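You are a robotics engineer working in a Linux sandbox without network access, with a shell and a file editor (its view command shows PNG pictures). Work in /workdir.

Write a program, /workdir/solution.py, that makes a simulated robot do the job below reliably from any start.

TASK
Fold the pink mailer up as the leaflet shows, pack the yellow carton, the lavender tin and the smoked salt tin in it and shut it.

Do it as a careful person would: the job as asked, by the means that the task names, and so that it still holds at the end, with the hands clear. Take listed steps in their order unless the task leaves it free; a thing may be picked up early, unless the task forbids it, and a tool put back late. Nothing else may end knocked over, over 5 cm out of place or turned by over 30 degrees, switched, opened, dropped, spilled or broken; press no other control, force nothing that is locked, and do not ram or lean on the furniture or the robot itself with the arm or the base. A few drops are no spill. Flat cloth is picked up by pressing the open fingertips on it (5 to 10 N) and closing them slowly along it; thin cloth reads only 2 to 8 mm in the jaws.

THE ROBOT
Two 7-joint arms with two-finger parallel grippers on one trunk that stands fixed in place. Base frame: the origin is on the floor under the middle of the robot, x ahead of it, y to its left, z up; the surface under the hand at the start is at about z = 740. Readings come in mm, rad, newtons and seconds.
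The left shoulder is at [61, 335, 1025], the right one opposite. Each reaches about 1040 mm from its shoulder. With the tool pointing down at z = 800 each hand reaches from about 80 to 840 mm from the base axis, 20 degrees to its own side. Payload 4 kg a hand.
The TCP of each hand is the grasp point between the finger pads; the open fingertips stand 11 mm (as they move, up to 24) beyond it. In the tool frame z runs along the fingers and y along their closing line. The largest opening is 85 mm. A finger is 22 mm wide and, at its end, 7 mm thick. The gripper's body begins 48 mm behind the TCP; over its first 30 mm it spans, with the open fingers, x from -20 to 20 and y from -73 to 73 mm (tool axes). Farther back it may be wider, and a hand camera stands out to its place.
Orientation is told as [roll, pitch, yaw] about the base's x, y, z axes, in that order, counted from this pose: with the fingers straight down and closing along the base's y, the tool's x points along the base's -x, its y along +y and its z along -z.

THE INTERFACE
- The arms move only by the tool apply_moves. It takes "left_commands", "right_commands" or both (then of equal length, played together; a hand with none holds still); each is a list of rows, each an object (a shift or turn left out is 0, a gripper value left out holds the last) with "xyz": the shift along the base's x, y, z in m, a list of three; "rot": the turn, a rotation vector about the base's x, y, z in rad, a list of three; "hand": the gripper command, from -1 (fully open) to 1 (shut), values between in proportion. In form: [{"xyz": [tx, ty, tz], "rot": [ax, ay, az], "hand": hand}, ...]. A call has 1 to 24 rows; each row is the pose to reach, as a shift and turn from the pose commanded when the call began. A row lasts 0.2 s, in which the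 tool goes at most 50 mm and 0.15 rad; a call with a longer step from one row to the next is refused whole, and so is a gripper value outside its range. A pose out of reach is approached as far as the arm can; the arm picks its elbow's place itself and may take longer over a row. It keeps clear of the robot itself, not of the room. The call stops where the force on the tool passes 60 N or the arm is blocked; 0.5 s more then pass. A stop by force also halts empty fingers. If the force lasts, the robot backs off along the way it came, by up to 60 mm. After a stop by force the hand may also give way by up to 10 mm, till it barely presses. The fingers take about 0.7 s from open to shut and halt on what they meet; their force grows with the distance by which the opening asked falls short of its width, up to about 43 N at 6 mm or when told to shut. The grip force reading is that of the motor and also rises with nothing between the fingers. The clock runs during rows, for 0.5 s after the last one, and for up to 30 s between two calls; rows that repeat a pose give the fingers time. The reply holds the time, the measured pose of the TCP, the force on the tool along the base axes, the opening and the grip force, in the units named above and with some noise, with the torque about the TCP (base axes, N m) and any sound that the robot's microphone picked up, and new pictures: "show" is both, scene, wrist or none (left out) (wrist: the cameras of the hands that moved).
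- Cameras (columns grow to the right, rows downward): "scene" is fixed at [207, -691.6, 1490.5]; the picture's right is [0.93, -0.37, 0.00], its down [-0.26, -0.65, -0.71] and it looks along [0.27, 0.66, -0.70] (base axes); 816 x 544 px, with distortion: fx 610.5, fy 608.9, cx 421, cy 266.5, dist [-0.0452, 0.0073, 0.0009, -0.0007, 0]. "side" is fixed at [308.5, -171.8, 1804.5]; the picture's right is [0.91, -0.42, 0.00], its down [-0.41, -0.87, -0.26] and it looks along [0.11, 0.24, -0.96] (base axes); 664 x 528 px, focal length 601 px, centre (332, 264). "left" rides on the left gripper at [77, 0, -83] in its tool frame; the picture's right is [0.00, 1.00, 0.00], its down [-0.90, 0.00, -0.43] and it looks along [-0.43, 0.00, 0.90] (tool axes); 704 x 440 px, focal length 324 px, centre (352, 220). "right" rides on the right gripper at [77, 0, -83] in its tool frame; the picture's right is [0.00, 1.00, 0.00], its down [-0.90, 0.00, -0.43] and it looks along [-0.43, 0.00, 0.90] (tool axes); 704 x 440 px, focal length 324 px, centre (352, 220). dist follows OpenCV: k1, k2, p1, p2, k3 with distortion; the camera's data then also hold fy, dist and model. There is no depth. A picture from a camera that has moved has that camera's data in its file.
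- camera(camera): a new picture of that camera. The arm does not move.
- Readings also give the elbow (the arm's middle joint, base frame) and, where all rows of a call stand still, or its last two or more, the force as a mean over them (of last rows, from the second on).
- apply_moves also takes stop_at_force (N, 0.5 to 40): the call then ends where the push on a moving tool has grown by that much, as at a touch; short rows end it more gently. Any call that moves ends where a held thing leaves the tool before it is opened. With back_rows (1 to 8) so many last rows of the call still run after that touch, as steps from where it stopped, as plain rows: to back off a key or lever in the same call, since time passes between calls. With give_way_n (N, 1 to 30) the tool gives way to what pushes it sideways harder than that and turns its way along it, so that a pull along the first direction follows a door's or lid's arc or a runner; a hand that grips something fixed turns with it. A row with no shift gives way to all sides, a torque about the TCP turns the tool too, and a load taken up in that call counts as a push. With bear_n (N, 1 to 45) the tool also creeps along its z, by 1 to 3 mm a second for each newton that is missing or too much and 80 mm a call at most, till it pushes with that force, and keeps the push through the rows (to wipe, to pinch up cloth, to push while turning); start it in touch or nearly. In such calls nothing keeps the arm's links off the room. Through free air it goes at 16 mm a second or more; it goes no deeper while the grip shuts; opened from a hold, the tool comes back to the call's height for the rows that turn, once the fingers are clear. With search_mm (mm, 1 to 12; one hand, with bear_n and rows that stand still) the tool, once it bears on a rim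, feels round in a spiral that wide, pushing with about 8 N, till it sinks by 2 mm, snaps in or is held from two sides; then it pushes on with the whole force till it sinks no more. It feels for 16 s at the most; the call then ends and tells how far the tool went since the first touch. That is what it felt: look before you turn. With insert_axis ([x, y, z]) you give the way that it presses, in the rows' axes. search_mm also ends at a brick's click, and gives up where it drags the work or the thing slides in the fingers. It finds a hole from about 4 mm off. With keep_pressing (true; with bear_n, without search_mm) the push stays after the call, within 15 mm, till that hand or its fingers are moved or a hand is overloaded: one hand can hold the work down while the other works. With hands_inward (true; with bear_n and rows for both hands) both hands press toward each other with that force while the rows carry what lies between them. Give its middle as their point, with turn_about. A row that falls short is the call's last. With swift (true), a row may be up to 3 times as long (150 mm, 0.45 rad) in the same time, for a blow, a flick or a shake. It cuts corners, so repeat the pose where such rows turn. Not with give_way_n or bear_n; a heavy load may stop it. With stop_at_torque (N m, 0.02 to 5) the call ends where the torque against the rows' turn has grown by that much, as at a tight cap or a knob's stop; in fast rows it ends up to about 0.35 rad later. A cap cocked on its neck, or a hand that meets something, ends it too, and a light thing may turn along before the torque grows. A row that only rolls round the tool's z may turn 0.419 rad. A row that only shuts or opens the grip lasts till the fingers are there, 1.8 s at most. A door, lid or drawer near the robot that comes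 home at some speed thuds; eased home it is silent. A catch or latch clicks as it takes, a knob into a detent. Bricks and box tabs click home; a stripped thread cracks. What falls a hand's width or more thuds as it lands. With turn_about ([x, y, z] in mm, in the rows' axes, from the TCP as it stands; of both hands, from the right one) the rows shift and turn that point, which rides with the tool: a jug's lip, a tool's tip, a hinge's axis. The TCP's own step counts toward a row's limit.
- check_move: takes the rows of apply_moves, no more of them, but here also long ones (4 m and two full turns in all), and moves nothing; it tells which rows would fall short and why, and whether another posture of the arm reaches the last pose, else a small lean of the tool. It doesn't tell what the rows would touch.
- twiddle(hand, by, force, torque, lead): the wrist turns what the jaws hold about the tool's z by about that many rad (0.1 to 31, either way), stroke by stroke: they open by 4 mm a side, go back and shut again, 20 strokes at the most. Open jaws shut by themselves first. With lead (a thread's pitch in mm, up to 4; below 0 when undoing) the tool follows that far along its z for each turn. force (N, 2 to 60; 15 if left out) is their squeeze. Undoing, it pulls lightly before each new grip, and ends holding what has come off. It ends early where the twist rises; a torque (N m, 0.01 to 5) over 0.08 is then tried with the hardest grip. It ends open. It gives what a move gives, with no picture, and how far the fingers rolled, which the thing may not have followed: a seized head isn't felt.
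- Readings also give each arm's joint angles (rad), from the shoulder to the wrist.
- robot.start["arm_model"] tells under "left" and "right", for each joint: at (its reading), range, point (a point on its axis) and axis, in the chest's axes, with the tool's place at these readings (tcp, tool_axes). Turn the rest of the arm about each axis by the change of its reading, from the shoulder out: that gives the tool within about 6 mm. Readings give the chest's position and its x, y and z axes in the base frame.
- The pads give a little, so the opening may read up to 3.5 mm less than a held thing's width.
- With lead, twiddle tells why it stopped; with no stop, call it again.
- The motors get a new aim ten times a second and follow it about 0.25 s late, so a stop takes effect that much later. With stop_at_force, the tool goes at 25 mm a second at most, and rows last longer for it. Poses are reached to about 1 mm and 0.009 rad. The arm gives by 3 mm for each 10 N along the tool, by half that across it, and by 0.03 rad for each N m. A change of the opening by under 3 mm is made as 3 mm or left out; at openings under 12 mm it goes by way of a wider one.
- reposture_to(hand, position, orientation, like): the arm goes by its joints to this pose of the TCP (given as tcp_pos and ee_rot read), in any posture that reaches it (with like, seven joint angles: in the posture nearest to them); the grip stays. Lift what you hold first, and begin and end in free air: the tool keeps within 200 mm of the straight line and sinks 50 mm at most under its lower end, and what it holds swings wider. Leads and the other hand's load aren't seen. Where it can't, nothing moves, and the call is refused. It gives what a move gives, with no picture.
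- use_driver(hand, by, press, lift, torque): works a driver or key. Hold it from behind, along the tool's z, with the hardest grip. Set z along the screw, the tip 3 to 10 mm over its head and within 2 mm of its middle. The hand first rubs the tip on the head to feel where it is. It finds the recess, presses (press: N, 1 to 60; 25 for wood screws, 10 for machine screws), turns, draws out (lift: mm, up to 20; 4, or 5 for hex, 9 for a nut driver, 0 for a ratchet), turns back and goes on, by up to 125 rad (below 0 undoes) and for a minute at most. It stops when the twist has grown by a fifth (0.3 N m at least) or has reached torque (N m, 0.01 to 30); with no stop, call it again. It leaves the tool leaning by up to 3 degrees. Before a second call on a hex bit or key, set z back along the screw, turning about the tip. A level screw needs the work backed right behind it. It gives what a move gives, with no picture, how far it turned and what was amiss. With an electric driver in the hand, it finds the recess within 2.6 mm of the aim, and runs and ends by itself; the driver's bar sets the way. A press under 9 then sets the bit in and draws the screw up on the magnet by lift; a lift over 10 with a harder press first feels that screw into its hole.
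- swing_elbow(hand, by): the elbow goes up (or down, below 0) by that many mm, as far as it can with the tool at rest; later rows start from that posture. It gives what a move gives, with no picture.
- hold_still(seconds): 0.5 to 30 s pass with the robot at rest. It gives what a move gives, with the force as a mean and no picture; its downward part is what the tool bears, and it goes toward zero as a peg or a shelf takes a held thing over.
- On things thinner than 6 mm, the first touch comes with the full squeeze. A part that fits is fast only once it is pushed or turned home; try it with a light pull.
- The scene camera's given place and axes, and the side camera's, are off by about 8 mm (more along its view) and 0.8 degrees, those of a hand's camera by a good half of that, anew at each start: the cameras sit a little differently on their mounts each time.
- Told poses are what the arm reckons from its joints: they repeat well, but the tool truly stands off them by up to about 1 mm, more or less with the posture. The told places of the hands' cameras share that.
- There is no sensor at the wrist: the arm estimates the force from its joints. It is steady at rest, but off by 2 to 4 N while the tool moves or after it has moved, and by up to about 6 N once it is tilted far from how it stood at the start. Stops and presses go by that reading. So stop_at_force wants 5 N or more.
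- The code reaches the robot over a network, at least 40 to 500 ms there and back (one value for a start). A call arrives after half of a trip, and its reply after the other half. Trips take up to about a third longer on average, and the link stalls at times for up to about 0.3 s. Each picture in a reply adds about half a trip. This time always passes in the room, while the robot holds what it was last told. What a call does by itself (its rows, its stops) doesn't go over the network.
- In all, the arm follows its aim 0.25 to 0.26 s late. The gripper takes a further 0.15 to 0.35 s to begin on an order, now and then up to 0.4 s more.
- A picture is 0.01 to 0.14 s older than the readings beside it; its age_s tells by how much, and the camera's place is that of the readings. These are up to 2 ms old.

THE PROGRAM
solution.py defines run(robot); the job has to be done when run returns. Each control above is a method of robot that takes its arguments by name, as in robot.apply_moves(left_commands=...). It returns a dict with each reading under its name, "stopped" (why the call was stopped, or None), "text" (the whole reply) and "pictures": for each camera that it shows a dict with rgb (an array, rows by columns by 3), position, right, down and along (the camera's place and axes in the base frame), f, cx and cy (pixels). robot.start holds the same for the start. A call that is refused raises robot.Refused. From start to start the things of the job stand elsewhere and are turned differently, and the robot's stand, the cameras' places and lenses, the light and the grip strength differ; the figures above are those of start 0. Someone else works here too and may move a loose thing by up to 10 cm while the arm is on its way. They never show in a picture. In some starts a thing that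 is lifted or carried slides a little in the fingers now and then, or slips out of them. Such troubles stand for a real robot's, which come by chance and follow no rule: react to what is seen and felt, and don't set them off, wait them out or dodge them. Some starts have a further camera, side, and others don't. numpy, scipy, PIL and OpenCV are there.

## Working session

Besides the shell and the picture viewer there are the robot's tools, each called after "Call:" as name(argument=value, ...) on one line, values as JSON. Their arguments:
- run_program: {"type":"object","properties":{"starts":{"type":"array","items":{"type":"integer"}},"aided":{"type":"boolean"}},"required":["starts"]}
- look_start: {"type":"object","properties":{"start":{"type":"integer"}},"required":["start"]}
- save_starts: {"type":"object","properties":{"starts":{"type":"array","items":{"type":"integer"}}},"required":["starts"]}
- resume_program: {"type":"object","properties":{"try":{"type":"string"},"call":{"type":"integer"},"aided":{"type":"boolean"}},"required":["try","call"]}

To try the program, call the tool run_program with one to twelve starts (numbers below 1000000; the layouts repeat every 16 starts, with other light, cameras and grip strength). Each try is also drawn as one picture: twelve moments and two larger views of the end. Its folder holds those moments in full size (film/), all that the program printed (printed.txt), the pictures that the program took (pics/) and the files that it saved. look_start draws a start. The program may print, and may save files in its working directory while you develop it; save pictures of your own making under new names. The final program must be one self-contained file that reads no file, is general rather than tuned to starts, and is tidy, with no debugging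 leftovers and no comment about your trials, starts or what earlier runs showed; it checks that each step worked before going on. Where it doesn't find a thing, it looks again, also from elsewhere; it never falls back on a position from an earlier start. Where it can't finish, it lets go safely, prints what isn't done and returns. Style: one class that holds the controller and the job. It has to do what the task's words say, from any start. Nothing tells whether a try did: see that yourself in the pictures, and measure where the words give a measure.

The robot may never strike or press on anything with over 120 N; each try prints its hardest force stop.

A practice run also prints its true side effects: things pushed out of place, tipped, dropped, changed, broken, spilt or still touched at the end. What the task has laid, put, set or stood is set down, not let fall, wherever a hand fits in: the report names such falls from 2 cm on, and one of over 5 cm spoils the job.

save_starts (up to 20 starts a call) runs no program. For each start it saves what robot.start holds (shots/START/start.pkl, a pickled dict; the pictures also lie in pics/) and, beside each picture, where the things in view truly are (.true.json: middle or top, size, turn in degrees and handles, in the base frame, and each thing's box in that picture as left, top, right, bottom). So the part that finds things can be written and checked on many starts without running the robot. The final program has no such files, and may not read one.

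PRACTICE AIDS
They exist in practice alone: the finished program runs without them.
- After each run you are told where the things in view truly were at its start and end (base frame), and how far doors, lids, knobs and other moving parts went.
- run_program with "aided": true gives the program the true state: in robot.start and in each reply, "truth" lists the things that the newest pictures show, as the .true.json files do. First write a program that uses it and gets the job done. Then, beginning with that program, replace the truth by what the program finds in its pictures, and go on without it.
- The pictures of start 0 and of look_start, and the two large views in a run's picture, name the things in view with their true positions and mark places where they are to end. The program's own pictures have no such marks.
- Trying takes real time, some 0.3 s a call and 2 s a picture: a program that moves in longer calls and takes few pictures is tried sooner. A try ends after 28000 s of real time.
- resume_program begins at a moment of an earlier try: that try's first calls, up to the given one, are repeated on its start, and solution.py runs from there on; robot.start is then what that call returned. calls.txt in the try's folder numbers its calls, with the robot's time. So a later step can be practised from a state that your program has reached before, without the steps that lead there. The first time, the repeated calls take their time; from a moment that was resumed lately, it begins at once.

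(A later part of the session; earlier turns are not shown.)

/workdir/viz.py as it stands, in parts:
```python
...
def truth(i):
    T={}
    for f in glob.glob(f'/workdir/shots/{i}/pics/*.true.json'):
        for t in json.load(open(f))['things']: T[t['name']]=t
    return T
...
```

```bash
cd /workdir && cat stages.py; cat e.py
```

```text
SIDE = {'left': -1, 'right': 1}
def above(b, xy, R, z, op=0.0): return b.W([xy[0], xy[1], z] - corner(R, [0, 0, -1], op), R, op)
def press(b, h, xy, R, depth, op=0.0, **other): b.go(**{h: above(b, xy, R, -depth, op)}, **other, step=20, hold=1)
def front_wall(b):
    RL = lean([-1, 0], 30, [0, -1]); RR = lean([1, 0], 0, [0, -1]); cr = RR[:, 0] * -11
    X = 45
    b.go(left=above(b, (-20, 33), RL, 40), right=b.W([X, -124, 60] - cr, RR))
    press(b, 'left', (-20, 33), RL, 17, right=b.W([X, -124, -1] - cr, RR)); b.log('down')
    def arc(a, r, dz=0): return b.W(np.array([X, -54 - r * np.cos(np.radians(a)), dz + r * np.sin(np.radians(a))]) - cr, RR)
    b.go(left=above(b, (-20, 28), RL, -17), right=arc(0, 47, -1), step=6, hold=1); b.log('in')
    b.go(right=[arc(a, 47) for a in range(5, 46, 5)] + [arc(45, 75), arc(0, 70, 1), arc(0, 58, 1)], step=15)
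    pts = ((49, 1), (44, 10), (39, 20), (32, 28), (20, 34), (0, 36), (-20, 36), (-30, 34))
    b.go(right=[b.W(np.array([X, -54 - y, z]) - cr, RR) for y, z in pts], step=10, hold=1, show='wrist'); b.log('over')
    b.go(right=[b.W(np.array([X, -54 - y, z]) - cr, RR) for y, z in ((-20, 40), (0, 45), (22, 48), (28, 90))], step=14, show='wrist'); b.log('free')
    expect(b, fw=(60, 90))
RP = lean([1, 0], 0, [-1, 0])
def carry_and_back(b, goal):
    RL = lean([-1, 0], 30, [0, -1])
    b.go(left=[above(b, (-20, 33), RL, 40), b.W([-120, 30, 160], RL)], right=b.W([30, -64, 100], RP, 50))
    b.go(right=[b.W([30, -62, 24], RP, 50), b.W([30, -55, 24], RP, 0)], step=30, hold=3); b.log('pinch')
    b.Mo = np.array([goal[0], goal[1], 740.0]); b.MR = rz(-90)
    RH = lean([-1, 0.35], 31, [0, 1])
    b.go(right=b.W([30, -55, 25], RP, 0), left=b.W([-120, 80, 120], lean([-1, 0], 30, [1, 0])), step=30)
    b.go(left=above(b, (-45, 95), RH, 50))
    press(b, 'left', (-45, 95), RH, 14); b.log('down')
    def lift(a): return b.W(swing([30, -54, 1.5], [0, 54, 1.5], [1, 0, 0], -a) + [0, 0, 23.0], RP, 0)
    b.go(right=[lift(a) for a in range(7, 78, 7)], hold=2, show='scene'); b.log('lift')
    b.go(right=[lift(a) for a in (70, 60, 50, 42)])
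    RS = lean([1, 0], 0, [1, 0])
    b.go(left=[above(b, (-60, 100), RH, 40), above(b, (-200, 130), RH, 140)], step=40)
    b.go(right=[lift(a) for a in (35, 25, 15, 8, 3, 0)], left=[above(b, (-200, 130), RH, 140)] * 2 + [b.W([-120, 230, 190], lean([-1, 0], 10, [1, 1])), b.W([-20, 290, 150], RS)], show='scene'); b.log('flat')
    expect(b, bw=(18, 45))
    b.go(left=[lid_edge(b, RS, a) for a in range(22, 106, 7)], hold=3, show='scene'); b.log('sweep')
    b.go(left=[lid_edge(b, RS, a) for a in (95, 85, 75, 65, 55)] + [b.W([-20, 210, 230], RS)], show='scene'); b.log('free')
    expect(b, bw=(33, 70))
def lid_edge(b, R, a):
    t = np.radians(a)
    return b.W([-20, 54 + 218 * np.cos(t) + 14, 1.5 + 218 * np.sin(t) - 25], R)
def move_box(b, goal):
    b.Mo = np.array([goal[0], goal[1], 740.0]); b.MR = rz(-90)
    b.go(right=b.W([30, -54, 25], RP, 0), left=b.W([-20, 215, 230], lean([1, 0], 0, [1, 0])), step=30, allow='fw')
def let_go(b):
    b.go(right=[b.W([30, -60, 25], RP, 30), b.W([30, -70, 25], RP, 60)], step=5, hold=1)
    b.go(right=b.W([30, -70, 100], RP, 60), show='both'); b.log('let go')
def hold_flap(b, h, pre=(), **other):
    sx = SIDE[h]; R = lean([sx, 0], 30, [-sx, 0])
    b.go(**{h: list(pre) + [above(b, (sx * 195, 0), R, 90, 66), above(b, (sx * 190, 0), R, 25, 66)]}, **other)
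    b.go(**{h: above(b, (sx * 190, 0), R, -13, 66)}, step=20, hold=1, allow='liw riw'); b.log('hold')
def leave_flap(b, h):
    sx = SIDE[h]; return above(b, (sx * 195, 0), lean([sx, 0], 30, [-sx, 0]), 60, 66)
def back_over(b):
    RS = lean([1, 0], 0, [1, 0]); RB = lean([0, 1], 8, [1, 0])
    at = lambda th, r: touch(b, *wall_pt(1, -10, th, r), RB)
    edge = (26, 34, 42, 50, 58, 66, 74, 82, 90, 98); face = ((108, 195), (116, 195), (124, 195), (130, 195), (133, 150), (135, 100), (137, 56))
    b.go(left=[b.W([-20, 275, 200], RS)] + [lid_edge(b, RS, a) for a in edge] + [at(*f) for f in face], moving=dict(bw=[36] + [max(a, 36) for a in edge] + [f[0] for f in face]), allow='tf lid bw', show='scene'); b.log('137')
    b.go(left=[b.W([-10, 54 - y, z], RB) for y, z in ((41, 26), (43, 12), (44, -2))], hold=1, moving=dict(bw=[148, 158, 162]), allow='bw lid floor'); wait(b, 14); look(b, 'held'); b.log('')
    face = ((160, 47), (150, 50), (137, 54), (135, 100), (133, 150), (130, 195), (124, 195), (118, 195), (112, 195), (106, 195)); edge = (100, 95, 90, 85, 80, 75)
    b.go(left=[at(*f) for f in face] + [lid_edge(b, RS, a) for a in edge], moving=dict(bw=[f[0] for f in face] + [max(a, 88) for a in edge]), allow='tf lid bw', show='scene'); b.log('free')
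    expect(b, bw=(80, 114))
def front_over(b):
    RB = lean([0, -1], 8, [-1, 0])
    at = lambda th, r: touch(b, *wall_pt(-1, 25, th, r), RB)
    b.go(right=[b.W([170, -125, 90], RB), b.W([25, -125, 90], RB), b.W([25, -120, 30], RB), b.W([25, -90, 34], RB), at(100, 48), at(120, 52), at(135, 52)], step=30, moving=dict(fw=[52, 52, 52, 72, 100, 120, 135]), allow='fw')
    b.go(right=[at(148, 51), at(160, 47), at(172, 46)], hold=1, moving=dict(fw=[143, 150, 153], lfe=[-15, -30, -50], rfe=[-15, -30, -50]), allow='fw'); wait(b, 10); look(b, 'held', 'right'); b.log('')
    way = ((160, 47), (150, 50), (135, 52), (120, 52), (100, 50), (90, 48), (80, 48), (70, 48))
    b.go(right=[at(*w) for w in way] + [b.W([25, -95, 90], RB)], step=10, show='wrist', moving=dict(fw=[max(w[0], 88) for w in way] + [88], lfe=[-45] * 9, rfe=[-45] * 9), allow='fw'); b.log('free')
    expect(b, fw=(80, 112)); b.state.update(lbe=-45, rbe=-45)
def ears(b, h, pre=()):
    sx = SIDE[h]
    for sy in (-1, 1):
        RA = lambda a: lean([sx, sy * np.interp(a, [-30, 60], [0.0, -0.25])], 50, [0, -1]); name = h[0] + 'fb'[sy > 0] + 'e'; RE = RA(0)
        def at(a, r=33, z=13): return b.W([sx * (84.5 + r * np.cos(np.radians(a))), sy * (56 - r * np.sin(np.radians(a))), z], RA(a))
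        start = list(pre) + [b.W([sx * 165, -120, 70], RE)] if sy < 0 else []
        b.go(**{h: start + [b.W([sx * 160, sy * 118, 16], RA(-70)), at(-76, 60)]})
        arc = range(-60, 136, 15)
        b.go(**{h: [at(a, np.interp(a, [-60, -15], [44, 33])) for a in arc]}, hold=5, show='wrist', moving={name: [a + 21 for a in arc]}, allow=name); b.log('ear over')
        b.go(**{h: [at(a) for a in (115, 95, 75, 55)] + [at(45, 55, 20), b.W([sx * 160, 0, 25], RE)]}, show='wrist', moving={name: [136, 116, 96, 88, 88, 88]}, allow=name); b.log('ear free'); expect(b, **{name: (70, 106)})
def restore_back(b, h):
    sx = SIDE[h]; RE = lean([sx, 0.6], 50, [0, -1]); P = lambda x, y, z: touch(b, [sx * x, y, z], [0, -1, 0], RE)
    b.go(**{h: [P(165, 20, 30), P(165, 90, 30), P(65, 90, 36), P(65, 70, 36)]})
    b.go(**{h: [P(65, 53, 36)] * 5 + [P(65, 66, 36)]}, step=5, show='wrist', allow='bw'); b.log('back pushed')
    b.go(**{h: [P(65, 90, 36), P(175, 90, 40)]})
def floor_pose(b, h, z):
    sx = SIDE[h]; return above(b, (sx * 17, np.interp(z, [25, 70, 110], [-10, -30, -50])), lean([0, -1], 16, [0, -1]), z, 56)
def hold_floor(b, h, pre=()):
    b.go(**{h: list(pre) + [floor_pose(b, h, 110), floor_pose(b, h, 70), floor_pose(b, h, 25)]})
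    b.go(**{h: floor_pose(b, h, -9)}, step=20, hold=1, allow='floor'); b.log('hold')
def aside(b, h, z=110): return b.W([SIDE[h] * 190, -20, z], lean([SIDE[h], 0], 25, [0, -1]))
RQ = lean([1, 0], 22, [-1, 0])
def repinch(b, goal):
    b.go(right=[floor_pose(b, 'right', 100), b.W([110, -70, 130], lean([1, 0], 22, [0, -1]), 50), b.W([110, -70, 130], RQ, 50), b.W([60, -60, 100], RQ, 50)], allow='floor')
    b.go(right=[b.W([32, -60, 28], RQ, 50), b.W([32, -54, 28], RQ, 0)], step=30, hold=3, allow='fw'); b.log('pinch')
    b.Mo = np.array([goal[0], goal[1], 740.0]); b.MR = rz(-90)
    b.go(right=b.W([32, -54, 28], RQ, 0), left=b.W([-230, 0, 70], lean([-1, 0], 20, [0, -1])), step=30, hold=2, allow='fw', show='both'); b.log('moved')
def side_lift(b, h, o, pivot, tilt):
    sx = SIDE[h]; R = lean([sx, 0], 55, [-sx, 0]); k = h[0]
    p0, R0_ = b.cmd[o]; Q = Rot.from_rotvec(b.MR[:, 1] * -sx * np.radians(tilt)).as_matrix(); c = b.Mo + b.MR @ [-sx * pivot, 0, 0]
    b.go(**{h: [b.W([sx * 245, -10, 70], R), b.W([sx * 240, -10, 14], R)], o: [(p0, R0_, 0), (c + Q @ (p0 - c), Q @ R0_, 0)]}, allow='fw liw low', hold=1, show='wrist'); b.log('tilted')
    b.state[k + 'ow'] = 25
    b.go(**{h: b.W([sx * 192, -10, 13], R)}, allow=k + 'iw')
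    b.go(**{o: (p0, R0_, 0)}, step=12, show='both', allow='fw liw low'); b.log('lowered')
    def at(a, r):
        t = np.radians(a); n = np.array([-sx * np.sin(t), 0, np.cos(t)])
        return b.W(np.array([sx * (88 + r * np.cos(t)), -10, 1.5 + r * np.sin(t)]) - 1.5 * n - R[:, 0] * 11, R)
    way = ((16, 100), (25, 100), (35, 100), (45, 98), (55, 92), (62, 70), (68, 48), (78, 48), (88, 48))
    b.go(**{h: [at(*w) for w in way]}, hold=2, show='wrist', moving={k + 'ow': [max(w[0], 22) for w in way]}, allow='%siw %swt %sow' % (k, k, k)); b.log('up')
    way = ((78, 48), (68, 60), (60, 95), (48, 102), (36, 105), (26, 112), (22, 150))
    b.go(**{h: [at(*w) for w in way]}, show='wrist', moving={k + 'ow': [max(w[0], 40) for w in way]}, allow='%siw %swt %sow' % (k, k, k)); b.log('free'); expect(b, **{k + 'ow': (28, 52)})
def pusher(b, sx, p, lam, op=55, off=6):
    R = rx(6) @ lean([sx, 0], lam, [0, -1]); inward = R[:, 1] * -np.sign(R[0, 1]) * sx
    return b.W(p - inward * (op / 2 + off) + [0, -13, 0], R, op)
def side_roll(b, h):
    sx = SIDE[h]; push = lambda p, *a: pusher(b, sx, p, *a); k = h[0]; A = list(range(24, 91, 6)); K = (30, 40, 50, 60, 70, 80, 90)
    b.go(**{h: [push(np.array([sx * 235, 0, 90]), 30), push(np.array([sx * 215, 0, 45]), 30)]})
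    b.go(**{h: [push(side_point(sx, a, 20, 44), 35) for a in A]}, show='wrist', moving={k + 'ow': [max(a, 40) for a in A], k + 'wt': [0, 0, 3] + [10] * (len(A) - 3), k + 'iw': [0, 0, 3] + [10] * (len(A) - 3)}, allow=k + 'iw'); b.log('90')
    b.go(**{h: [push(side_point(sx, 90, q, 44), 35 - (q - 22) * 0.2) for q in K]}, show='wrist', moving={k + 'wt': [q / 2 for q in K], k + 'iw': [q / 2 for q in K]}, allow=k + 'iw'); b.log('k90')
def side_lock(b, h, o):
    sx = SIDE[h]; k = h[0]
    def roll(q, a, lam):
        p = side_point(sx, 90, q, a); op = (91 - sx * p[0]) / np.cos(np.radians(lam))
        return pusher(b, sx, p, lam, op, 0)
    mv = lambda K: dict(moving={k + 'wt': [q / 2 for q in K], k + 'iw': [q / 2 for q in K]}, allow='%siw %sow %swt' % (k, k, k))
    RL = lean([-sx, 0], 15, [0, -1])
    b.go(**{h: [roll(100, 42, 17), roll(110, 41, 13), roll(120, 40, 9)]}, hold=1, show='wrist', **mv((100, 110, 120))); b.log('k120')
    K = (126, 132, 138, 144, 150)
    b.go(**{h: [roll(q, 39, max(0, (140 - q) * .4)) for q in K]}, hold=1, show='wrist', **mv(K)); b.log('k150')
    K = (155, 160, 165, 170)
    b.go(**{h: [roll(q, 40, 0) for q in K]}, hold=1, show='wrist', **mv(K)); b.log('k170')
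    RV = lean([0, -1], 6, [0, -1])
    b.go(**{h: [b.W([sx * 85, -13, 22], RV, 8)]}, hold=4, show='wrist', **mv([180])); b.log('shut')
    b.go(**{h: b.W([sx * 85, -13, 22], RV, 30)}, hold=3, show='wrist', **mv([180])); b.log('open')
def part2(b):
    RF = lean([-1, 0], 30, [1, 0])
    b.go(right=leave_flap(b, 'right'), allow='riw')
    hold_flap(b, 'left', pre=[b.W([-60, 135, 200], lean([-1, 0], 5, [1, 0])), b.W([-200, 135, 160], RF, 30)])
    front_over(b); b.mailer()
    b.go(left=[leave_flap(b, 'left'), aside(b, 'left')], right=[b.W([120, -105, 100], lean([1, 0], 25, [-1, -1])), b.W([190, -105, 90], lean([1, 0], 40, [0, -1]))], allow='liw')
    hold_floor(b, 'left'); ears(b, 'right')
    b.go(left=[floor_pose(b, 'left', 110), aside(b, 'left')], right=aside(b, 'right'), allow='floor'); b.mailer()
    hold_floor(b, 'right'); ears(b, 'left'); b.mailer()
    repinch(b, (425, 230)); b.mailer()
def part3(b):
    side_lift(b, 'left', 'right', 213, 8); side_roll(b, 'left'); side_lock(b, 'left', 'right')
RV = lean([1, 0], 0, [0, -1])
def palm(b, h):
    sx = SIDE[h]; RT = lean([0, -1], 40, [0, -1]); P = lambda z, op: b.W([sx * 84.5, 25, z], RT, op)
    b.go(**{h: [b.W([sx * 84.5, -13, 23], RV, 16), b.W([sx * 84.5, 10, 30], lean([0, -1], 20, [0, -1]), 16), P(29, 13), P(20, 13)]}, allow='liw riw low row lwt rwt lfe lbe rfe rbe')
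    b.go(**{h: P(0, 13)}, step=5, hold=2, show='wrist', allow='liw riw low row lwt rwt lfe lbe rfe rbe'); b.log('palm')
    b.go(**{h: [P(0, 9)] * 3 + [P(0, 22)] * 3 + [P(28, 22)]}, show='wrist', allow='liw riw low row lwt rwt lfe lbe rfe rbe'); b.log('palm off')
def wall_grip(b, h):
    sx = SIDE[h]; RG = lean([0, -1], 5, [0, -1])
    b.go(**{h: [b.W([sx * 84.5, 0, 32], lean([0, -1], 20, [0, -1]), 22), b.W([sx * 84.5, -15, 30], RG, 22), b.W([sx * 84.5, -15, 30], RG, 0)]}, hold=3, allow='liw riw low row lwt rwt lfe lbe rfe rbe'); b.log('wall grip')
ALL = 'liw riw low row lwt rwt lfe lbe rfe rbe'
def scoop(b, h, o, pivot, tilt):
    sx = SIDE[h]; R = lean([sx, 0], 55, [-sx, 0]); k = h[0]
    p0, R0_ = b.cmd[o]; Q = Rot.from_rotvec(b.MR[:, 1] * -sx * np.radians(tilt)).as_matrix(); c = b.Mo + b.MR @ [-sx * pivot, 0, 0]
    b.go(**{h: [b.W([sx * 245, -10, 70], R), b.W([sx * 240, -10, 14], R)], o: [(p0, R0_, 0), (c + Q @ (p0 - c), Q @ R0_, 0)]}, allow='fw ' + ALL, hold=1)
    b.state[k + 'ow'] = 25
    b.go(**{h: b.W([sx * 192, -10, 13], R)}, allow=ALL)
    b.go(**{o: (p0, R0_, 0)}, step=12, show='wrist', allow='fw ' + ALL); b.log('lowered')
def crease(b, h):
    sx = SIDE[h]; R = lean([sx, 0], 55, [-sx, 0]); k = h[0]
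    upper = lambda al, wt, iw, push=0: b.W(flap_point(sx, al, wt, iw, 32) + [-sx * push, -15, 0] - R[:, 0] * 11, R)
    lower = lambda wt, iw, push: b.W(flap_point(sx, 90, wt, iw, 10) + [-sx * 4, -15, -push] + R[:, 0] * 11, R)
    A = range(14, 91, 7)
    b.go(**{h: [upper(a, 10, 8, a / 30) for a in A]}, show='wrist', moving={k + 'ow': [max(a, 22) for a in A]}, allow=ALL); b.log('up'); joints(b)
    b.go(**{h: [upper(90, 23, 12, 5), lower(40, 13, 0), lower(55, 14, 1), lower(70, 15, 2)]}, hold=1, show='wrist', allow=ALL); b.log('k85')
    b.go(**{h: [lower(85, 15, 3), lower(100, 15, 4)]}, hold=3, show='wrist', allow=ALL); b.log('k115')
    b.go(**{h: [lower(80, 10, 0), lower(65, 5, -4)] + [b.W(flap_point(sx, a, 55, 5, 10, 4) + [0, -15, 0] + R[:, 0] * 11, R) for a in (80, 70, 60, 50, 40, 30)] + [b.W([sx * 200, -15, 60], R)]}, show='wrist', allow=ALL); b.log('free')
def roll(b, h):
    sx = SIDE[h]; k = h[0]; push = lambda p, *a: pusher(b, sx, p, *a)
    b.go(**{h: [push(np.array([sx * 190, 0, 100]), 30), push(flap_point(sx, 40, 52, 5, 42, 14), 30)]})
    A = range(44, 91, 6)
    b.go(**{h: [push(flap_point(sx, a, 66, 14, 42), 30 - (a - 44) * 0.17) for a in A]}, show='wrist', hold=1, allow=ALL); b.log('90')
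    def at(wt, iw, a, lam):
        p = flap_point(sx, 90, wt, iw, a); op = (91 - sx * p[0]) / np.cos(np.radians(lam))
        return pusher(b, sx, p, lam, op, 0)
    b.go(**{h: [at(74, 26, 42, 17), at(77, 33, 41, 13), at(80, 40, 40, 9)]}, hold=1, show='wrist', allow=ALL); b.log('k120')
    b.go(**{h: [at(85, q - 85, 39, max(0, (140 - q) * .4)) for q in (126, 132, 138, 144, 150)]}, hold=1, show='wrist', allow=ALL); b.log('k150')
    b.go(**{h: [at(85, q - 85, 40, 0) for q in (155, 160, 165, 170)]}, hold=1, show='wrist', allow=ALL); b.log('k170')
    b.go(**{h: [b.W([sx * 85, -13, 22], RV, 9)]}, hold=4, show='wrist', allow=ALL); b.log('shut')
    b.go(**{h: b.W([sx * 85, -13, 22], RV, 30)}, hold=3, show='wrist', allow=ALL); b.log('open')

def pinch_pose(h): return lean([SIDE[h], 0], 22, [-SIDE[h], 0])
def repinch2(b, h, o, goal):
    sx = SIDE[h]; R = pinch_pose(h)
    b.go(**{h: [floor_pose(b, h, 25), floor_pose(b, h, 70), floor_pose(b, h, 110), b.W([sx * 110, -70, 130], lean([sx, 0], 22, [0, -1]), 50), b.W([sx * 110, -70, 130], R, 50), b.W([sx * 60, -60, 100], R, 50)]}, allow='floor')
    b.go(**{h: [b.W([sx * 32, -56, 28], R, 50), b.W([sx * 32, -54, 28], R, 0)]}, step=30, hold=3, allow='fw'); b.log('pinch')
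    b.Mo = np.array([goal[0], goal[1], 740.0]); b.MR = rz(-90)
    b.go(**{h: b.W([sx * 32, -54, 28], R, 0), o: b.W([-sx * 230, 0, 70], lean([-sx, 0], 35, [0, -1]))}, step=30, hold=2, allow='fw', show='both'); b.log('moved')
def part2b(b):
    RF = lean([-1, 0], 30, [1, 0])
    b.go(right=leave_flap(b, 'right'), allow='riw')
    hold_flap(b, 'left', pre=[b.W([-60, 135, 200], lean([-1, 0], 5, [1, 0])), b.W([-200, 135, 160], RF, 30)])
    front_over(b); part2c(b)
def part2c(b):
    b.mailer()
    b.go(left=[leave_flap(b, 'left'), aside(b, 'left')], right=[b.W([60, -105, 110], lean([1, 0], 10, [-1, -1]))], allow='liw')
    hold_floor(b, 'right'); ears(b, 'left')
    b.go(right=[floor_pose(b, 'right', 25), floor_pose(b, 'right', 70), floor_pose(b, 'right', 110), aside(b, 'right')], left=aside(b, 'left'), allow='floor'); b.mailer()
    hold_floor(b, 'left'); ears(b, 'right'); b.mailer()
    repinch2(b, 'left', 'right', (425, 230)); b.mailer()
def dry(robot):
    b = Bot(robot); b.mailer()
    robot.margin = -99
    front_wall(b); carry_and_back(b, (365, 230)); move_box(b, (425, 230)); let_go(b); b.state.update(fw=52, bw=36)
    hold_flap(b, 'right'); back_over(b); robot.margin = 5; part2b(b); b.state.update(fw=90, bw=91)
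    side_lift(b, 'right', 'left', 213, 8); side_roll(b, 'right'); side_lock(b, 'right', 'left')
def raise_side(b, h):
    sx = SIDE[h]; R = lean([sx, 0], 55, [-sx, 0]); k = h[0]
    upper = lambda al, push=0: b.W(flap_point(sx, al, 7, 6, 34) + [-sx * push, -12, 0] - R[:, 0] * 11, R)
    A = list(range(14, 92, 11))
    b.go(**{h: [upper(a, a / 30) for a in A] + [upper(91, 3)] * 2 + [upper(a, -2) for a in (78, 64, 50, 36, 24)] + [b.W([sx * 235, -12, 50], R)]}, show='wrist', moving={k + 'ow': [max(a, 22) for a in A] + [90, 90, 78, 64, 50, 45, 45, 45]}, allow=ALL); b.log('raised')
    expect(b, **{k + 'ow': (28, 55)})
def wall_grip(b, h):
    sx = SIDE[h]; RG = lean([0, -1], 6, [0, -1])
    b.go(**{h: b.W([sx * 84.5, -13, 24], RG, 0)}, hold=3, allow=ALL); b.log('wall grip')
def unpinch(b, h):
    sx = SIDE[h]; R = pinch_pose(h)
    b.go(**{h: [b.W([sx * 32, -54, 28], R, 30), b.W([sx * 60, -58, 100], R, 30), b.W([sx * 130, -58, 110], R, 0), b.W([sx * 240, -20, 90], lean([sx, 0], 50, [-sx, 0]))]}, show='wrist', allow='fw'); b.log('away')
def side_lock(b, h, o):
    sx = SIDE[h]; k = h[0]; RG = lean([0, -1], 6, [0, -1])
    def at(q, a, lam):
        wt = min(0.72 * q, 92); p = flap_point(sx, 90, wt, q - wt, a); op = (91 - sx * p[0]) / np.cos(np.radians(lam))
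        return pusher(b, sx, p, lam, op, 0)
    b.go(**{h: [at(100, 42, 17), at(110, 42, 13), at(120, 42, 9)] + [at(q, 42 + (q - 120) * 0.15, max(0, (140 - q) * .4)) for q in (126, 132, 138, 144, 150, 156)]}, hold=1, show='wrist', allow=ALL); b.log('k156')
    P = lambda op, z: b.W([sx * min(85, 90.5 - op / 2), -13, z], RG, op)
    b.go(**{h: [P(26, 20), P(22, 21), P(18, 23), P(14, 25), P(0, 26)]}, hold=4, show='wrist', allow=ALL); b.log('shut'); print(b.r[h + '_grip_force'])
    b.go(**{h: [P(0, 24), P(13, 20)]}, hold=3, allow=ALL)
    T = lambda X, z, op: b.W([sx * X, -13, z], RG, op)
    b.go(**{h: [T(85, 20, 24)] * 2 + [T(85, 74, 24), T(83, 74, 0)]}, hold=3, show='wrist', allow=ALL); b.log('above')
    for z in (57, 52):
        b.go(**{h: T(82.5, z, 0)}, step=8, hold=2, show='wrist', allow=ALL); b.log('press')
    b.go(**{h: [T(83, 74, 0)] + [T(85, 74, 30)] * 4 + [T(85, 24, 30)]}, show='wrist', allow=ALL); b.log('straddle')
def run(robot):
    b = Bot(robot); b.resume('036_start15', 63)
    try:
        raise_side(b, 'right'); side_roll(b, 'right'); side_lock(b, 'right', 'left')
        expect(b, rwt=(78, 102))
        wall_grip(b, 'right'); unpinch(b, 'left'); b.mailer()
        scoop(b, 'left', 'right', 89.5, 7); raise_side(b, 'left'); side_roll(b, 'left'); side_lock(b, 'left', 'right')
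        RG = lean([0, -1], 6, [0, -1])
        b.go(right=b.W([84.5, -13, 24], RG, 30), hold=2)
        b.go(left=[b.W([-84.5, -20, 90], RG, 30), b.W([-160, -40, 150], RG, 30)], right=[b.W([84.5, -20, 90], RG, 30), b.W([160, -40, 150], RG, 30)], show='both'); b.log('clear')
    except SystemExit as e: print(e)
```

```bash
cd /workdir && ls runs/040_start15 runs/040_start15/pics | tail -40; tail -20 runs/040_start15/printed.txt; cat geo.py viz.py dry.py
```

```text
100_right.json
100_right.png
101_right.json
101_right.png
103_right.json
103_right.png
105_right.json
105_right.png
106_right.json
106_right.png
107_right.json
107_right.png
109_left.json
109_left.png
113_right.json
113_right.png
114_left.json
114_left.png
117_left.json
117_left.png
118_left.json
118_left.png
119_left.json
119_left.png
120_left.json
120_left.png
123_left.json
123_left.png
124_left.json
124_left.png
125_left.json
125_left.png
126_left.json
126_left.png
128_left.json
128_left.png
128_right.json
128_right.png
128_scene.json
128_scene.png
[82] 90 t=240 L [-100.5  -11.2   91.9] [-1.6  1.2 -0.6] 55.6 R [ 86.3 -13.2  24.5] [ 1.7 -1.3 -1. ] 9.5 
      [425.0, 231.0, 743.0] -90.0 1 lbe=90 lfe=90 liw=8 llw=1 low=90 lwt=9 rbe=90 rfe=90 riw=92 row=90 rwt=89 q6 1.01 1.03
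[83] k90 t=243 L [-69.9 -11.8  57.8] [-0.4  0.7  2.4] 55.6 R [ 85.3 -13.6  24.3] [ 0.7 -0.2 -0.6] 9.5 
      [425.0, 232.0, 742.0] -90.0 0 lbe=90 lfe=90 liw=12 llw=1 low=90 lwt=75 rbe=90 rfe=90 riw=92 row=90 rwt=89 q6 0.83 1.03
[84] k156 t=246 L [-74.9 -12.9  20. ] [0.6 0.3 1.7] 30.4 R [ 85.3 -13.3  24.3] [-1.1 -0.5  0. ] 9.5 
      [425.0, 232.0, 742.0] -90.0 0 fw=90 lbe=90 lfe=90 liw=54 low=90 lwt=99 rbe=90 rfe=90 riw=92 row=90 rwt=89 q6 0.88 1.03
[85] shut t=248 L [-84.6 -13.5  25.4] [-0.5  0.8 -2.4] 9.2 R [ 85.8 -13.2  24.8] [ 1.4 -0.5  0.9] 9.5 
      [425.0, 232.0, 743.0] -90.0 1 fw=90 lbe=90 lfe=90 liw=110 low=90 lwt=71 rbe=90 rfe=90 riw=92 row=90 rwt=89 q6 0.89 1.03
30.5
[87] above t=252 L [-82.6 -13.1  73.6] [-0.7 -0.4 -0.7] 0.0 R [ 85.7 -13.2  24.3] [ 1.1 -0.3 -0.4] 9.5 
      [425.0, 232.0, 742.0] -90.0 0 lbe=90 lfe=90 liw=102 llw=1 low=90 lwt=78 rbe=90 rfe=90 riw=92 row=90 rwt=89 q6 0.96 1.03
   >> heard: click, click
[88] press t=254 L [-80.9 -12.8  64. ] [-1.4 -3.2 18. ] 0.0 R [ 85.8 -13.3  24.3] [ 0.6 -0.  -0.6] 9.5 
      [425.0, 232.0, 741.0] -90.0 0 lbe=90 lfe=90 liw=89 llw=1 low=90 lwt=91 rbe=90 rfe=90 riw=92 row=90 rwt=89 q6 0.94 1.03
[89] press t=256 L [-80.8 -12.7  63.5] [-3.2 -5.2 31.4] 0.0 R [ 85.8 -13.3  24.3] [ 0.3  0.6 -0.6] 9.5 
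      [425.0, 232.0, 741.0] -90.0 0 lbe=90 lfe=90 liw=86 llw=1 low=90 lwt=94 rbe=90 rfe=90 riw=92 row=90 rwt=89 q6 0.94 1.03
[90] straddle t=258 L [-83.6 -13.5  24.2] [-0.2  1.2 -0.7] 30.1 R [ 85.8 -13.3  24.4] [ 1.4 -0.8 -0.6] 9.5 
      [425.0, 232.0, 742.0] -90.0 0 fw=90 lbe=90 lfe=90 liw=86 low=90 lwt=93 rbe=90 rfe=90 riw=92 row=90 rwt=89 q6 0.88 1.04
[92] clear t=261 L [-159.5  -40.2  150. ] [ 0.2 -1.7 -2. ] 30.1 R [161.7 -40.  151. ] [-0.5  1.1 -1.5] 30.1 
      [425.0, 232.0, 741.0] -90.0 0 lbe=90 liw=86 llw=1 low=90 lwt=93 rbe=90 rfe=90 riw=92 rlw=0 row=90 rwt=88 q6 1.13 1.14
import numpy as np
from scipy.spatial.transform import Rotation as Rot
def mirror(poly): return [(-x, y) for x, y in poly][::-1]
def build():
    P = {}
    def add(name, parent, point, axis, poly): P[name] = (parent, np.array([*point, 1.5], float), np.array([*axis, 0], float), np.array(poly, float))
    add('floor', None, (0, 0), (1, 0), [(-88, -54), (88, -54), (88, 54), (-88, 54)])
    add('fw', 'floor', (0, -54), (-1, 0), [(-85, -115), (85, -115), (85, -54), (-85, -54)])
    add('bw', 'floor', (0, 54), (1, 0), [(-85, 54), (85, 54), (85, 115), (-85, 115)])
    add('lid', 'bw', (0, 115), (1, 0), [(-77.5, 115), (77.5, 115), (77.5, 219), (-77.5, 219)])
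    add('tf', 'lid', (0, 219), (1, 0), [(-72, 219), (72, 219), (72, 256), (66, 267), (55, 272), (-55, 272), (-66, 267), (-72, 256)])
    for s, k in ((-1, 'l'), (1, 'r')):
        f = (lambda p: p) if s > 0 else mirror
        add(k + 'fe', 'fw', (s * 84.5, 0), (0, -s), f([(84.5, -111), (108.5, -111), (133, -95), (133, -55.5), (84.5, -55.5)]))
        add(k + 'be', 'bw', (s * 84.5, 0), (0, -s), f([(84.5, 55.5), (133, 55.5), (133, 95), (108.5, 111), (84.5, 111)]))
        add(k + 'ow', 'floor', (s * 88, 0), (0, -s), f([(88, -54), (149, -54), (149, 54), (88, 54)]))
        add(k + 'wt', k + 'ow', (s * 149, 0), (0, -s), f([(149, -50), (155.5, -50), (155.5, 50), (149, 50)]))
        add(k + 'iw', k + 'wt', (s * 155.5, 0), (0, -s), f([(155.5, -48), (213, -48), (213, 48), (155.5, 48)]))
        add(k + 'lw', 'lid', (s * 77.5, 0), (0, -s), f([(77.5, 118), (90, 121), (100, 128), (110, 138), (120, 151), (128, 162), (128, 194), (77.5, 210)]))
    return P
PANELS = build()
def poses(ang):
    T = {}
    for n, (par, p, ax, poly) in PANELS.items():
        R = Rot.from_rotvec(ax * np.radians(ang.get(n, 0.0))).as_matrix() if par else np.eye(3)
        t = p - R @ p
        T[n] = (R, t) if par is None else (T[par][0] @ R, T[par][0] @ t + T[par][1])
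    return T
def dist(points, ang):
    out = {}
    for n, (R, t) in poses(ang).items():
        q = (points - t) @ R; poly = PANELS[n][3]
        e = np.roll(poly, -1, 0) - poly; nrm = np.column_stack([e[:, 1], -e[:, 0]]) / np.linalg.norm(e, axis=1)[:, None]
        d2 = (q[:, :2] @ nrm.T - (poly * nrm).sum(1)).max(1); dz = np.abs(q[:, 2] - 1.5) - 1.5
        out[n] = np.where((d2 > 0) | (dz > 0), np.hypot(np.maximum(d2, 0), np.maximum(dz, 0)), np.maximum(d2, dz))
    return out
def boxpts(x0, x1, y0, y1, s0, s1, d=4.0):
    g = [np.linspace(a, b, max(2, int(abs(b - a) / d) + 1)) for a, b in ((x0, x1), (y0, y1), (s0, s1))]
    G = np.stack(np.meshgrid(*g, indexing='ij'), -1)
    m = np.ones(G.shape[:3], bool); m[1:-1, 1:-1, 1:-1] = False
    return G[m]
_cache = {}
def gripper(op):
    """points (x, y, s from the present tip) and their part names"""
    op = 2 * round(op / 2)
    if op in _cache: return _cache[op]
    h = op / 2; f = op / 47.0; shift = 24.1 - (10.6 - 44.0 + np.sqrt(57.5**2 - (37.0 - (85.4 - op) / 2) ** 2))
    parts = {'tip': [], 'finger': [], 'link': [], 'body': [], 'cam': [], 'conn': []}
    for s in np.arange(0, 110, 3.0):
        y = np.interp(s, [0, 8, 38, 47, 90 - shift, 100 - shift, 110], [h + 4, h + 13, h + 13, h * .94 + 28, max(62 + min(f, 1.8) * 5, h + 28), 55 + min(f, 1.5) * 12, 42])
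        x = 11 if s < 40 else 19.5; y0 = h if s < 74 - shift else 0
        for sg in (-1, 1): parts['tip' if s < 12 else 'finger' if s < 40 else 'link'].append(boxpts(-x, x, sg * y0, sg * y, s, s)) 
    a = np.linspace(0, 2 * np.pi, 40, endpoint=False)
    for s in np.arange(104, 340, 6.0): r = 38 if s < 170 else 47; parts['body'].append(np.column_stack([r * np.cos(a), r * np.sin(a), np.full(40, s - shift)]))
    parts['cam'] += [boxpts(40, 96, -22, 22, 110 - shift, 144 - shift), boxpts(30, 75, -45, 45, 160 - shift, 205 - shift, 6)]
    parts['conn'].append(boxpts(-58, -38, -20, 20, 110 - shift, 149 - shift))
    pts = np.vstack([np.vstack(v) for v in parts.values()]); names = np.concatenate([[k] * len(np.vstack(v)) for k, v in parts.items()])
    _cache[op] = (pts * [1, 1, -1], names); return _cache[op]
import json,glob,pickle,numpy as np,cv2
def project(p,P):
    d=np.asarray(P,float)-np.asarray(p['position'])
    z=d@np.asarray(p['along']); x=d@np.asarray(p['right'])/z; y=d@np.asarray(p['down'])/z
    if 'dist' in p:
        k1,k2,p1,p2,k3=p['dist']; r2=x*x+y*y; s=1+k1*r2+k2*r2*r2+k3*r2**3
        x,y=x*s+2*p1*x*y+p2*(r2+2*x*x), y*s+p1*(r2+2*y*y)+2*p2*x*y
    u=p['cx']+p['f']*x; v=p['cy']+p.get('fy',p['f'])*y
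    u=np.where(z>1,u,-1e4)
    return np.stack([u,v],-1)
def topview(p,x0=100,x1=1100,y0=-600,y1=800,res=2.5,z=741):
    xs=np.arange(x1,x0,-res); ys=np.arange(y1,y0,-res)
    X,Y=np.meshgrid(xs,ys,indexing='ij')
    uv=project(p,np.stack([X,Y,np.full_like(X,z)],-1)).astype(np.float32)
    return cv2.remap(p['rgb'],uv[...,0],uv[...,1],cv2.INTER_LINEAR)
def truth(i):
    T={}
    for f in glob.glob(f'/workdir/shots/{i}/pics/*.true.json'):
        for t in json.load(open(f))['things']: T[t['name']]=t
    return T
def start(i): return pickle.load(open(f'/workdir/shots/{i}/start.pkl','rb'))
def loadpic(path):
    p=json.load(open(path+'.json')); p['rgb']=cv2.imread(path+'.png')[...,::-1].copy(); return p
def mview(p,Mo,yaw,x0=-230,x1=230,y0=-130,y1=290,res=0.3,z=743):
    xs=np.arange(x0,x1,res); ys=np.arange(y1,y0,-res)
    X,Y=np.meshgrid(xs,ys); a=np.radians(yaw)
    P=np.stack([Mo[0]+np.cos(a)*X-np.sin(a)*Y,Mo[1]+np.sin(a)*X+np.cos(a)*Y,np.full_like(X,z)],-1)
    uv=project(p,P).astype(np.float32)
    im=cv2.remap(p['rgb'],uv[...,0],uv[...,1],cv2.INTER_CUBIC)
    return im
def grid(im,x0,y1,res,step=20):
    im=im.copy(); H,W=im.shape[:2]
    for x in range(-400,400,step):
        u=int(round((x-x0)/res))
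        if 0<=u<W:
            cv2.putText(im,str(x),(u+2,12),0,.4,(255,255,0))
            for y in range(-400,400,step):
                v=int(round((y1-y)/res))
                if 0<=v<H: cv2.drawMarker(im,(u,v),(0,0,255),cv2.MARKER_CROSS,5)
    for y in range(-400,400,step):
        v=int(round((y1-y)/res))
        if 0<=v<H: cv2.putText(im,str(y),(2,v-2),0,.4,(255,255,0))
    return im
"""dry run: python3 dry.py  (runs dry(robot) of solution.py against a perfect robot, prints clearances and reach)"""
import numpy as np, geo, sys, pickle
from scipy.spatial.transform import Rotation as Rot
R0 = np.diag([-1.0, 1.0, -1.0])
SH = {'left': np.array([60., 330, 1025]), 'right': np.array([60., -330, 1025])}
class Fake:
    class Refused(Exception): pass
    dry = True
    def __init__(s, start):
        s.start = dict(start); s.r = dict(start); s.bot = None; s.margin = 5
        s.pose = {h: (np.array(start[h + '_tcp_pos'], float), Rot.from_euler('xyz', start[h + '_ee_rot']).as_matrix() @ R0) for h in SH}
    def reply(s):
        for h, (p, R) in s.pose.items(): s.r[h + '_tcp_pos'] = p.tolist(); s.r[h + '_ee_rot'] = Rot.from_matrix(R @ R0.T).as_euler('xyz').tolist()
        s.r.update(text='', stopped=None, pictures={}); return dict(s.r)
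    def camera(s, camera): r = s.reply(); r['pictures'] = {camera: None}; return r
    def hold_still(s, seconds): s.r['clock'] += seconds; return s.reply()
    def apply_moves(s, left_commands=None, right_commands=None, **kw):
        b = s.bot; cmds = {h: c for h, c in (('left', left_commands), ('right', right_commands)) if c}
        base = dict(s.pose); n = len(next(iter(cmds.values()))); notes = {}
        for i in range(n):
            prev = dict(s.pose)
            for h, c in cmds.items():
                s.pose[h] = (base[h][0] + np.array(c[i]['xyz']) * 1000, Rot.from_rotvec(c[i]['rot']).as_matrix() @ base[h][1])
                op = s.r[h + '_opening'] = (1 - c[i]['hand']) / 2 * 85
                p, R = s.pose[h]; d = np.linalg.norm(p - R[:, 2] * 309.5 - SH[h])
                if not 252 < d < 728: notes.setdefault((h, 'REACH'), []).append((i, round(d)))
            state = b.model_state(i / max(n - 1, 1))
            for h in SH:
                if h not in cmds and not b.moving: continue
                op = s.r[h + '_opening']; pts, names = geo.gripper(op)
                for f in (1.0, 0.66, 0.33):
                    if f < 1 and np.linalg.norm(s.pose[h][0] - prev[h][0]) < 12: break
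                    p = f * s.pose[h][0] + (1 - f) * prev[h][0]; R = s.pose[h][1]
                    tl = 10.6 - 44.0 + np.sqrt(57.5**2 - (37.0 - (85.4 - op) / 2) ** 2)
                    q = (pts @ R.T + p + R[:, 2] * tl - b.Mo) @ b.MR
                    ds = geo.dist(q, state); ds['table'] = q[:, 2]
                    for pn, d in ds.items():
                        for part in set(names[d < s.margin]):
                            if part in ('tip', 'finger') and (pn in b.allow or pn == 'table' or h not in cmds or (pn in ('floor', 'row', 'low') and d[names == part].min() > 1.5)): continue
                            notes.setdefault((h, part + '~' + pn), []).append((i, round(d[names == part].min())))
            a, c = [(s.pose[h][0][None] - np.linspace(-20, 310, 23)[:, None] * s.pose[h][1][:, 2]) for h in SH]
            rad = np.interp(np.linspace(-20, 310, 23), [-20, 20, 60, 310], [15, 30, 52, 52])
            gap = (np.linalg.norm(a[:, None] - c[None], axis=2) - rad[:, None] - rad[None]).min()
            if gap < 8: notes.setdefault(('both', 'ARMS'), []).append((i, round(gap)))
        s.r['clock'] += 0.2 * n + 0.9
        if notes: print('    !! call %d (%d rows):' % (b.n + 1, n), '; '.join('%s %s rows %d-%d %s' % (h[0], k, v[0][0], v[-1][0], (min(x[1] for x in v), max(x[1] for x in v)) if k == 'REACH' else min(x[1] for x in v)) for (h, k), v in notes.items()))
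        return s.reply()
if __name__ == '__main__':
    import viz, json, glob
    i = int(sys.argv[1]) if len(sys.argv) > 1 else 15
    st = viz.start(i); st['truth'] = list(viz.truth(i).values())
    ns = {}; exec(open('solution.py').read(), ns); ns['dry'](Fake(st))
```

View /workdir/runs/040_start15/pics/128_scene.png

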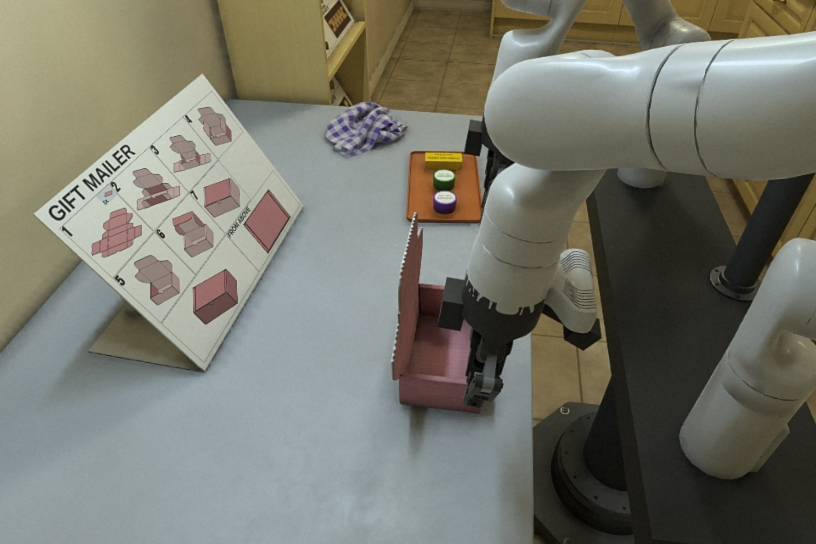

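```bash
cd /workdir && python3 -c "
import cv2,numpy as np
a=cv2.imread('runs/040_start15/pics/128_left.png');b=cv2.imread('runs/040_start15/pics/128_right.png')
cv2.imwrite('v/a.png',np.hstack([a,b]))
import viz,json
T=viz.truth(15)
for k,t in T.items(): print(json.dumps(t)[:420])
"
```

```text
{"name": "pink mailer", "centre": [440.0, 183.0, 741.0], "size": [176.0, 108.0, 3.0], "yaw": -78.0, "tilt": 0, "foot_top_z": [740.0, 743.0], "box": [289, 0, 486, 140]}
{"name": "yellow carton", "centre": [488.0, -304.0, 755.0], "size": [80.0, 36.0, 22.0], "yaw": 7.0, "tilt": 0, "foot_top_z": [744.0, 766.0]}
{"name": "pink mailer inside", "top": [444.0, 184.0, 743.0], "size": [132.0, 81.0], "yaw": -78.0}
{"name": "lavender tin", "centre": [468.0, -146.0, 756.0], "size": [47.0, 47.0, 25.0], "yaw": 7.0, "tilt": 0, "foot_top_z": [744.0, 769.0], "box": [18, 73, 90, 126]}
{"name": "smoked salt tin", "centre": [478.0, -225.0, 756.0], "size": [47.0, 47.0, 25.0], "yaw": 7.0, "tilt": 0, "foot_top_z": [744.0, 769.0], "box": [0, 92, 16, 132]}
{"name": "pink mailer right back ear", "centre": [544.0, 94.0, 741.0], "handles": [[544.0, 76.0, 741.0]], "moves": "turns", "axis": [-0.98, -0.21, 0.0], "pivot": [541.0, 118.0, 741.0], "now": 0.0, "shut_open": [90.0, 0.0], "box": [279, 142, 335, 193]}
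{"name": "pink mailer back wall", "centre": [523.0, 201.0, 741.0], "moves": "turns", "axis": [0.21, -0.98, 0.0], "pivot": [493.0, 194.0, 741.0], "now": -0.0, "shut_open": [90.0, 0.0], "box": [322, 103, 486, 192]}
{"name": "pink mailer right outer wall", "centre": [465.0, 67.0, 741.0], "moves": "turns", "axis": [-0.98, -0.21, 0.0], "pivot": [458.0, 97.0, 741.0], "now": -0.0, "shut_open": [90.0, 0.0], "box": [227, 25, 319, 153]}
{"name": "pink mailer right lid wing", "centre": [625.0, 121.0, 741.0], "handles": [[640.0, 102.0, 741.0]], "moves": "turns", "axis": [-0.98, -0.21, 0.0], "pivot": [618.0, 142.0, 741.0], "now": 0.0, "shut_open": [90.0, 0.0], "box": [309, 192, 359, 261]}
{"name": "orange prep tray", "centre": [478.0, -227.0, 745.0], "size": [150.0, 260.0, 11.0], "yaw": 7.0, "tilt": 0, "foot_top_z": [740.0, 751.0], "box": [0, 5, 137, 184]}
{"name": "pink mailer lid", "centre": [604.0, 218.0, 741.0], "moves": "turns", "axis": [0.21, -0.98, 0.0], "pivot": [552.0, 207.0, 741.0], "now": -0.0, "shut_open": [90.0, 0.0], "box": [342, 162, 483, 266]}
{"name": "pink mailer right wall top", "centre": [472.0, 34.0, 741.0], "moves": "turns", "axis": [-0.98, -0.21, 0.0], "pivot": [471.0, 37.0, 741.0], "now": 0.0, "shut_open": [90.0, 0.0], "box": [222, 45, 263, 150]}
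{"name": "pink mailer right inner wall", "centre": [479.0, 1.0, 741.0], "handles": [[483.0, -21.0, 741.0]], "moves": "turns", "axis": [-0.98, -0.21, 0.0], "pivot": [472.0, 31.0, 741.0], "now": 0.0, "shut_open": [90.0, 0.0], "box": [166, 46, 258, 159]}
{"name": "pink mailer right front ear", "centre": [381.0, 60.0, 741.0], "handles": [[389.0, 43.0, 741.0]], "moves": "turns", "axis": [-0.98, -0.21, 0.0], "pivot": [374.0, 82.0, 741.0], "now": -0.0, "shut_open": [90.0, 0.0], "box": [230, 0, 292, 33]}
{"name": "pink mailer left back ear", "centre": [499.0, 307.0, 741.0], "handles": [[491.0, 324.0, 741.0]], "moves": "turns", "axis": [0.98, 0.21, 0.0], "pivot": [506.0, 284.0, 741.0], "now": 0.0, "shut_open": [90.0, 0.0], "box": [482, 96, 532, 158]}
{"name": "pink mailer front wall", "centre": [358.0, 166.0, 741.0], "moves": "turns", "axis": [-0.21, 0.98, 0.0], "pivot": [387.0, 172.0, 741.0], "now": 0.0, "shut_open": [90.0, 0.0], "box": [287, 0, 385, 24]}
```

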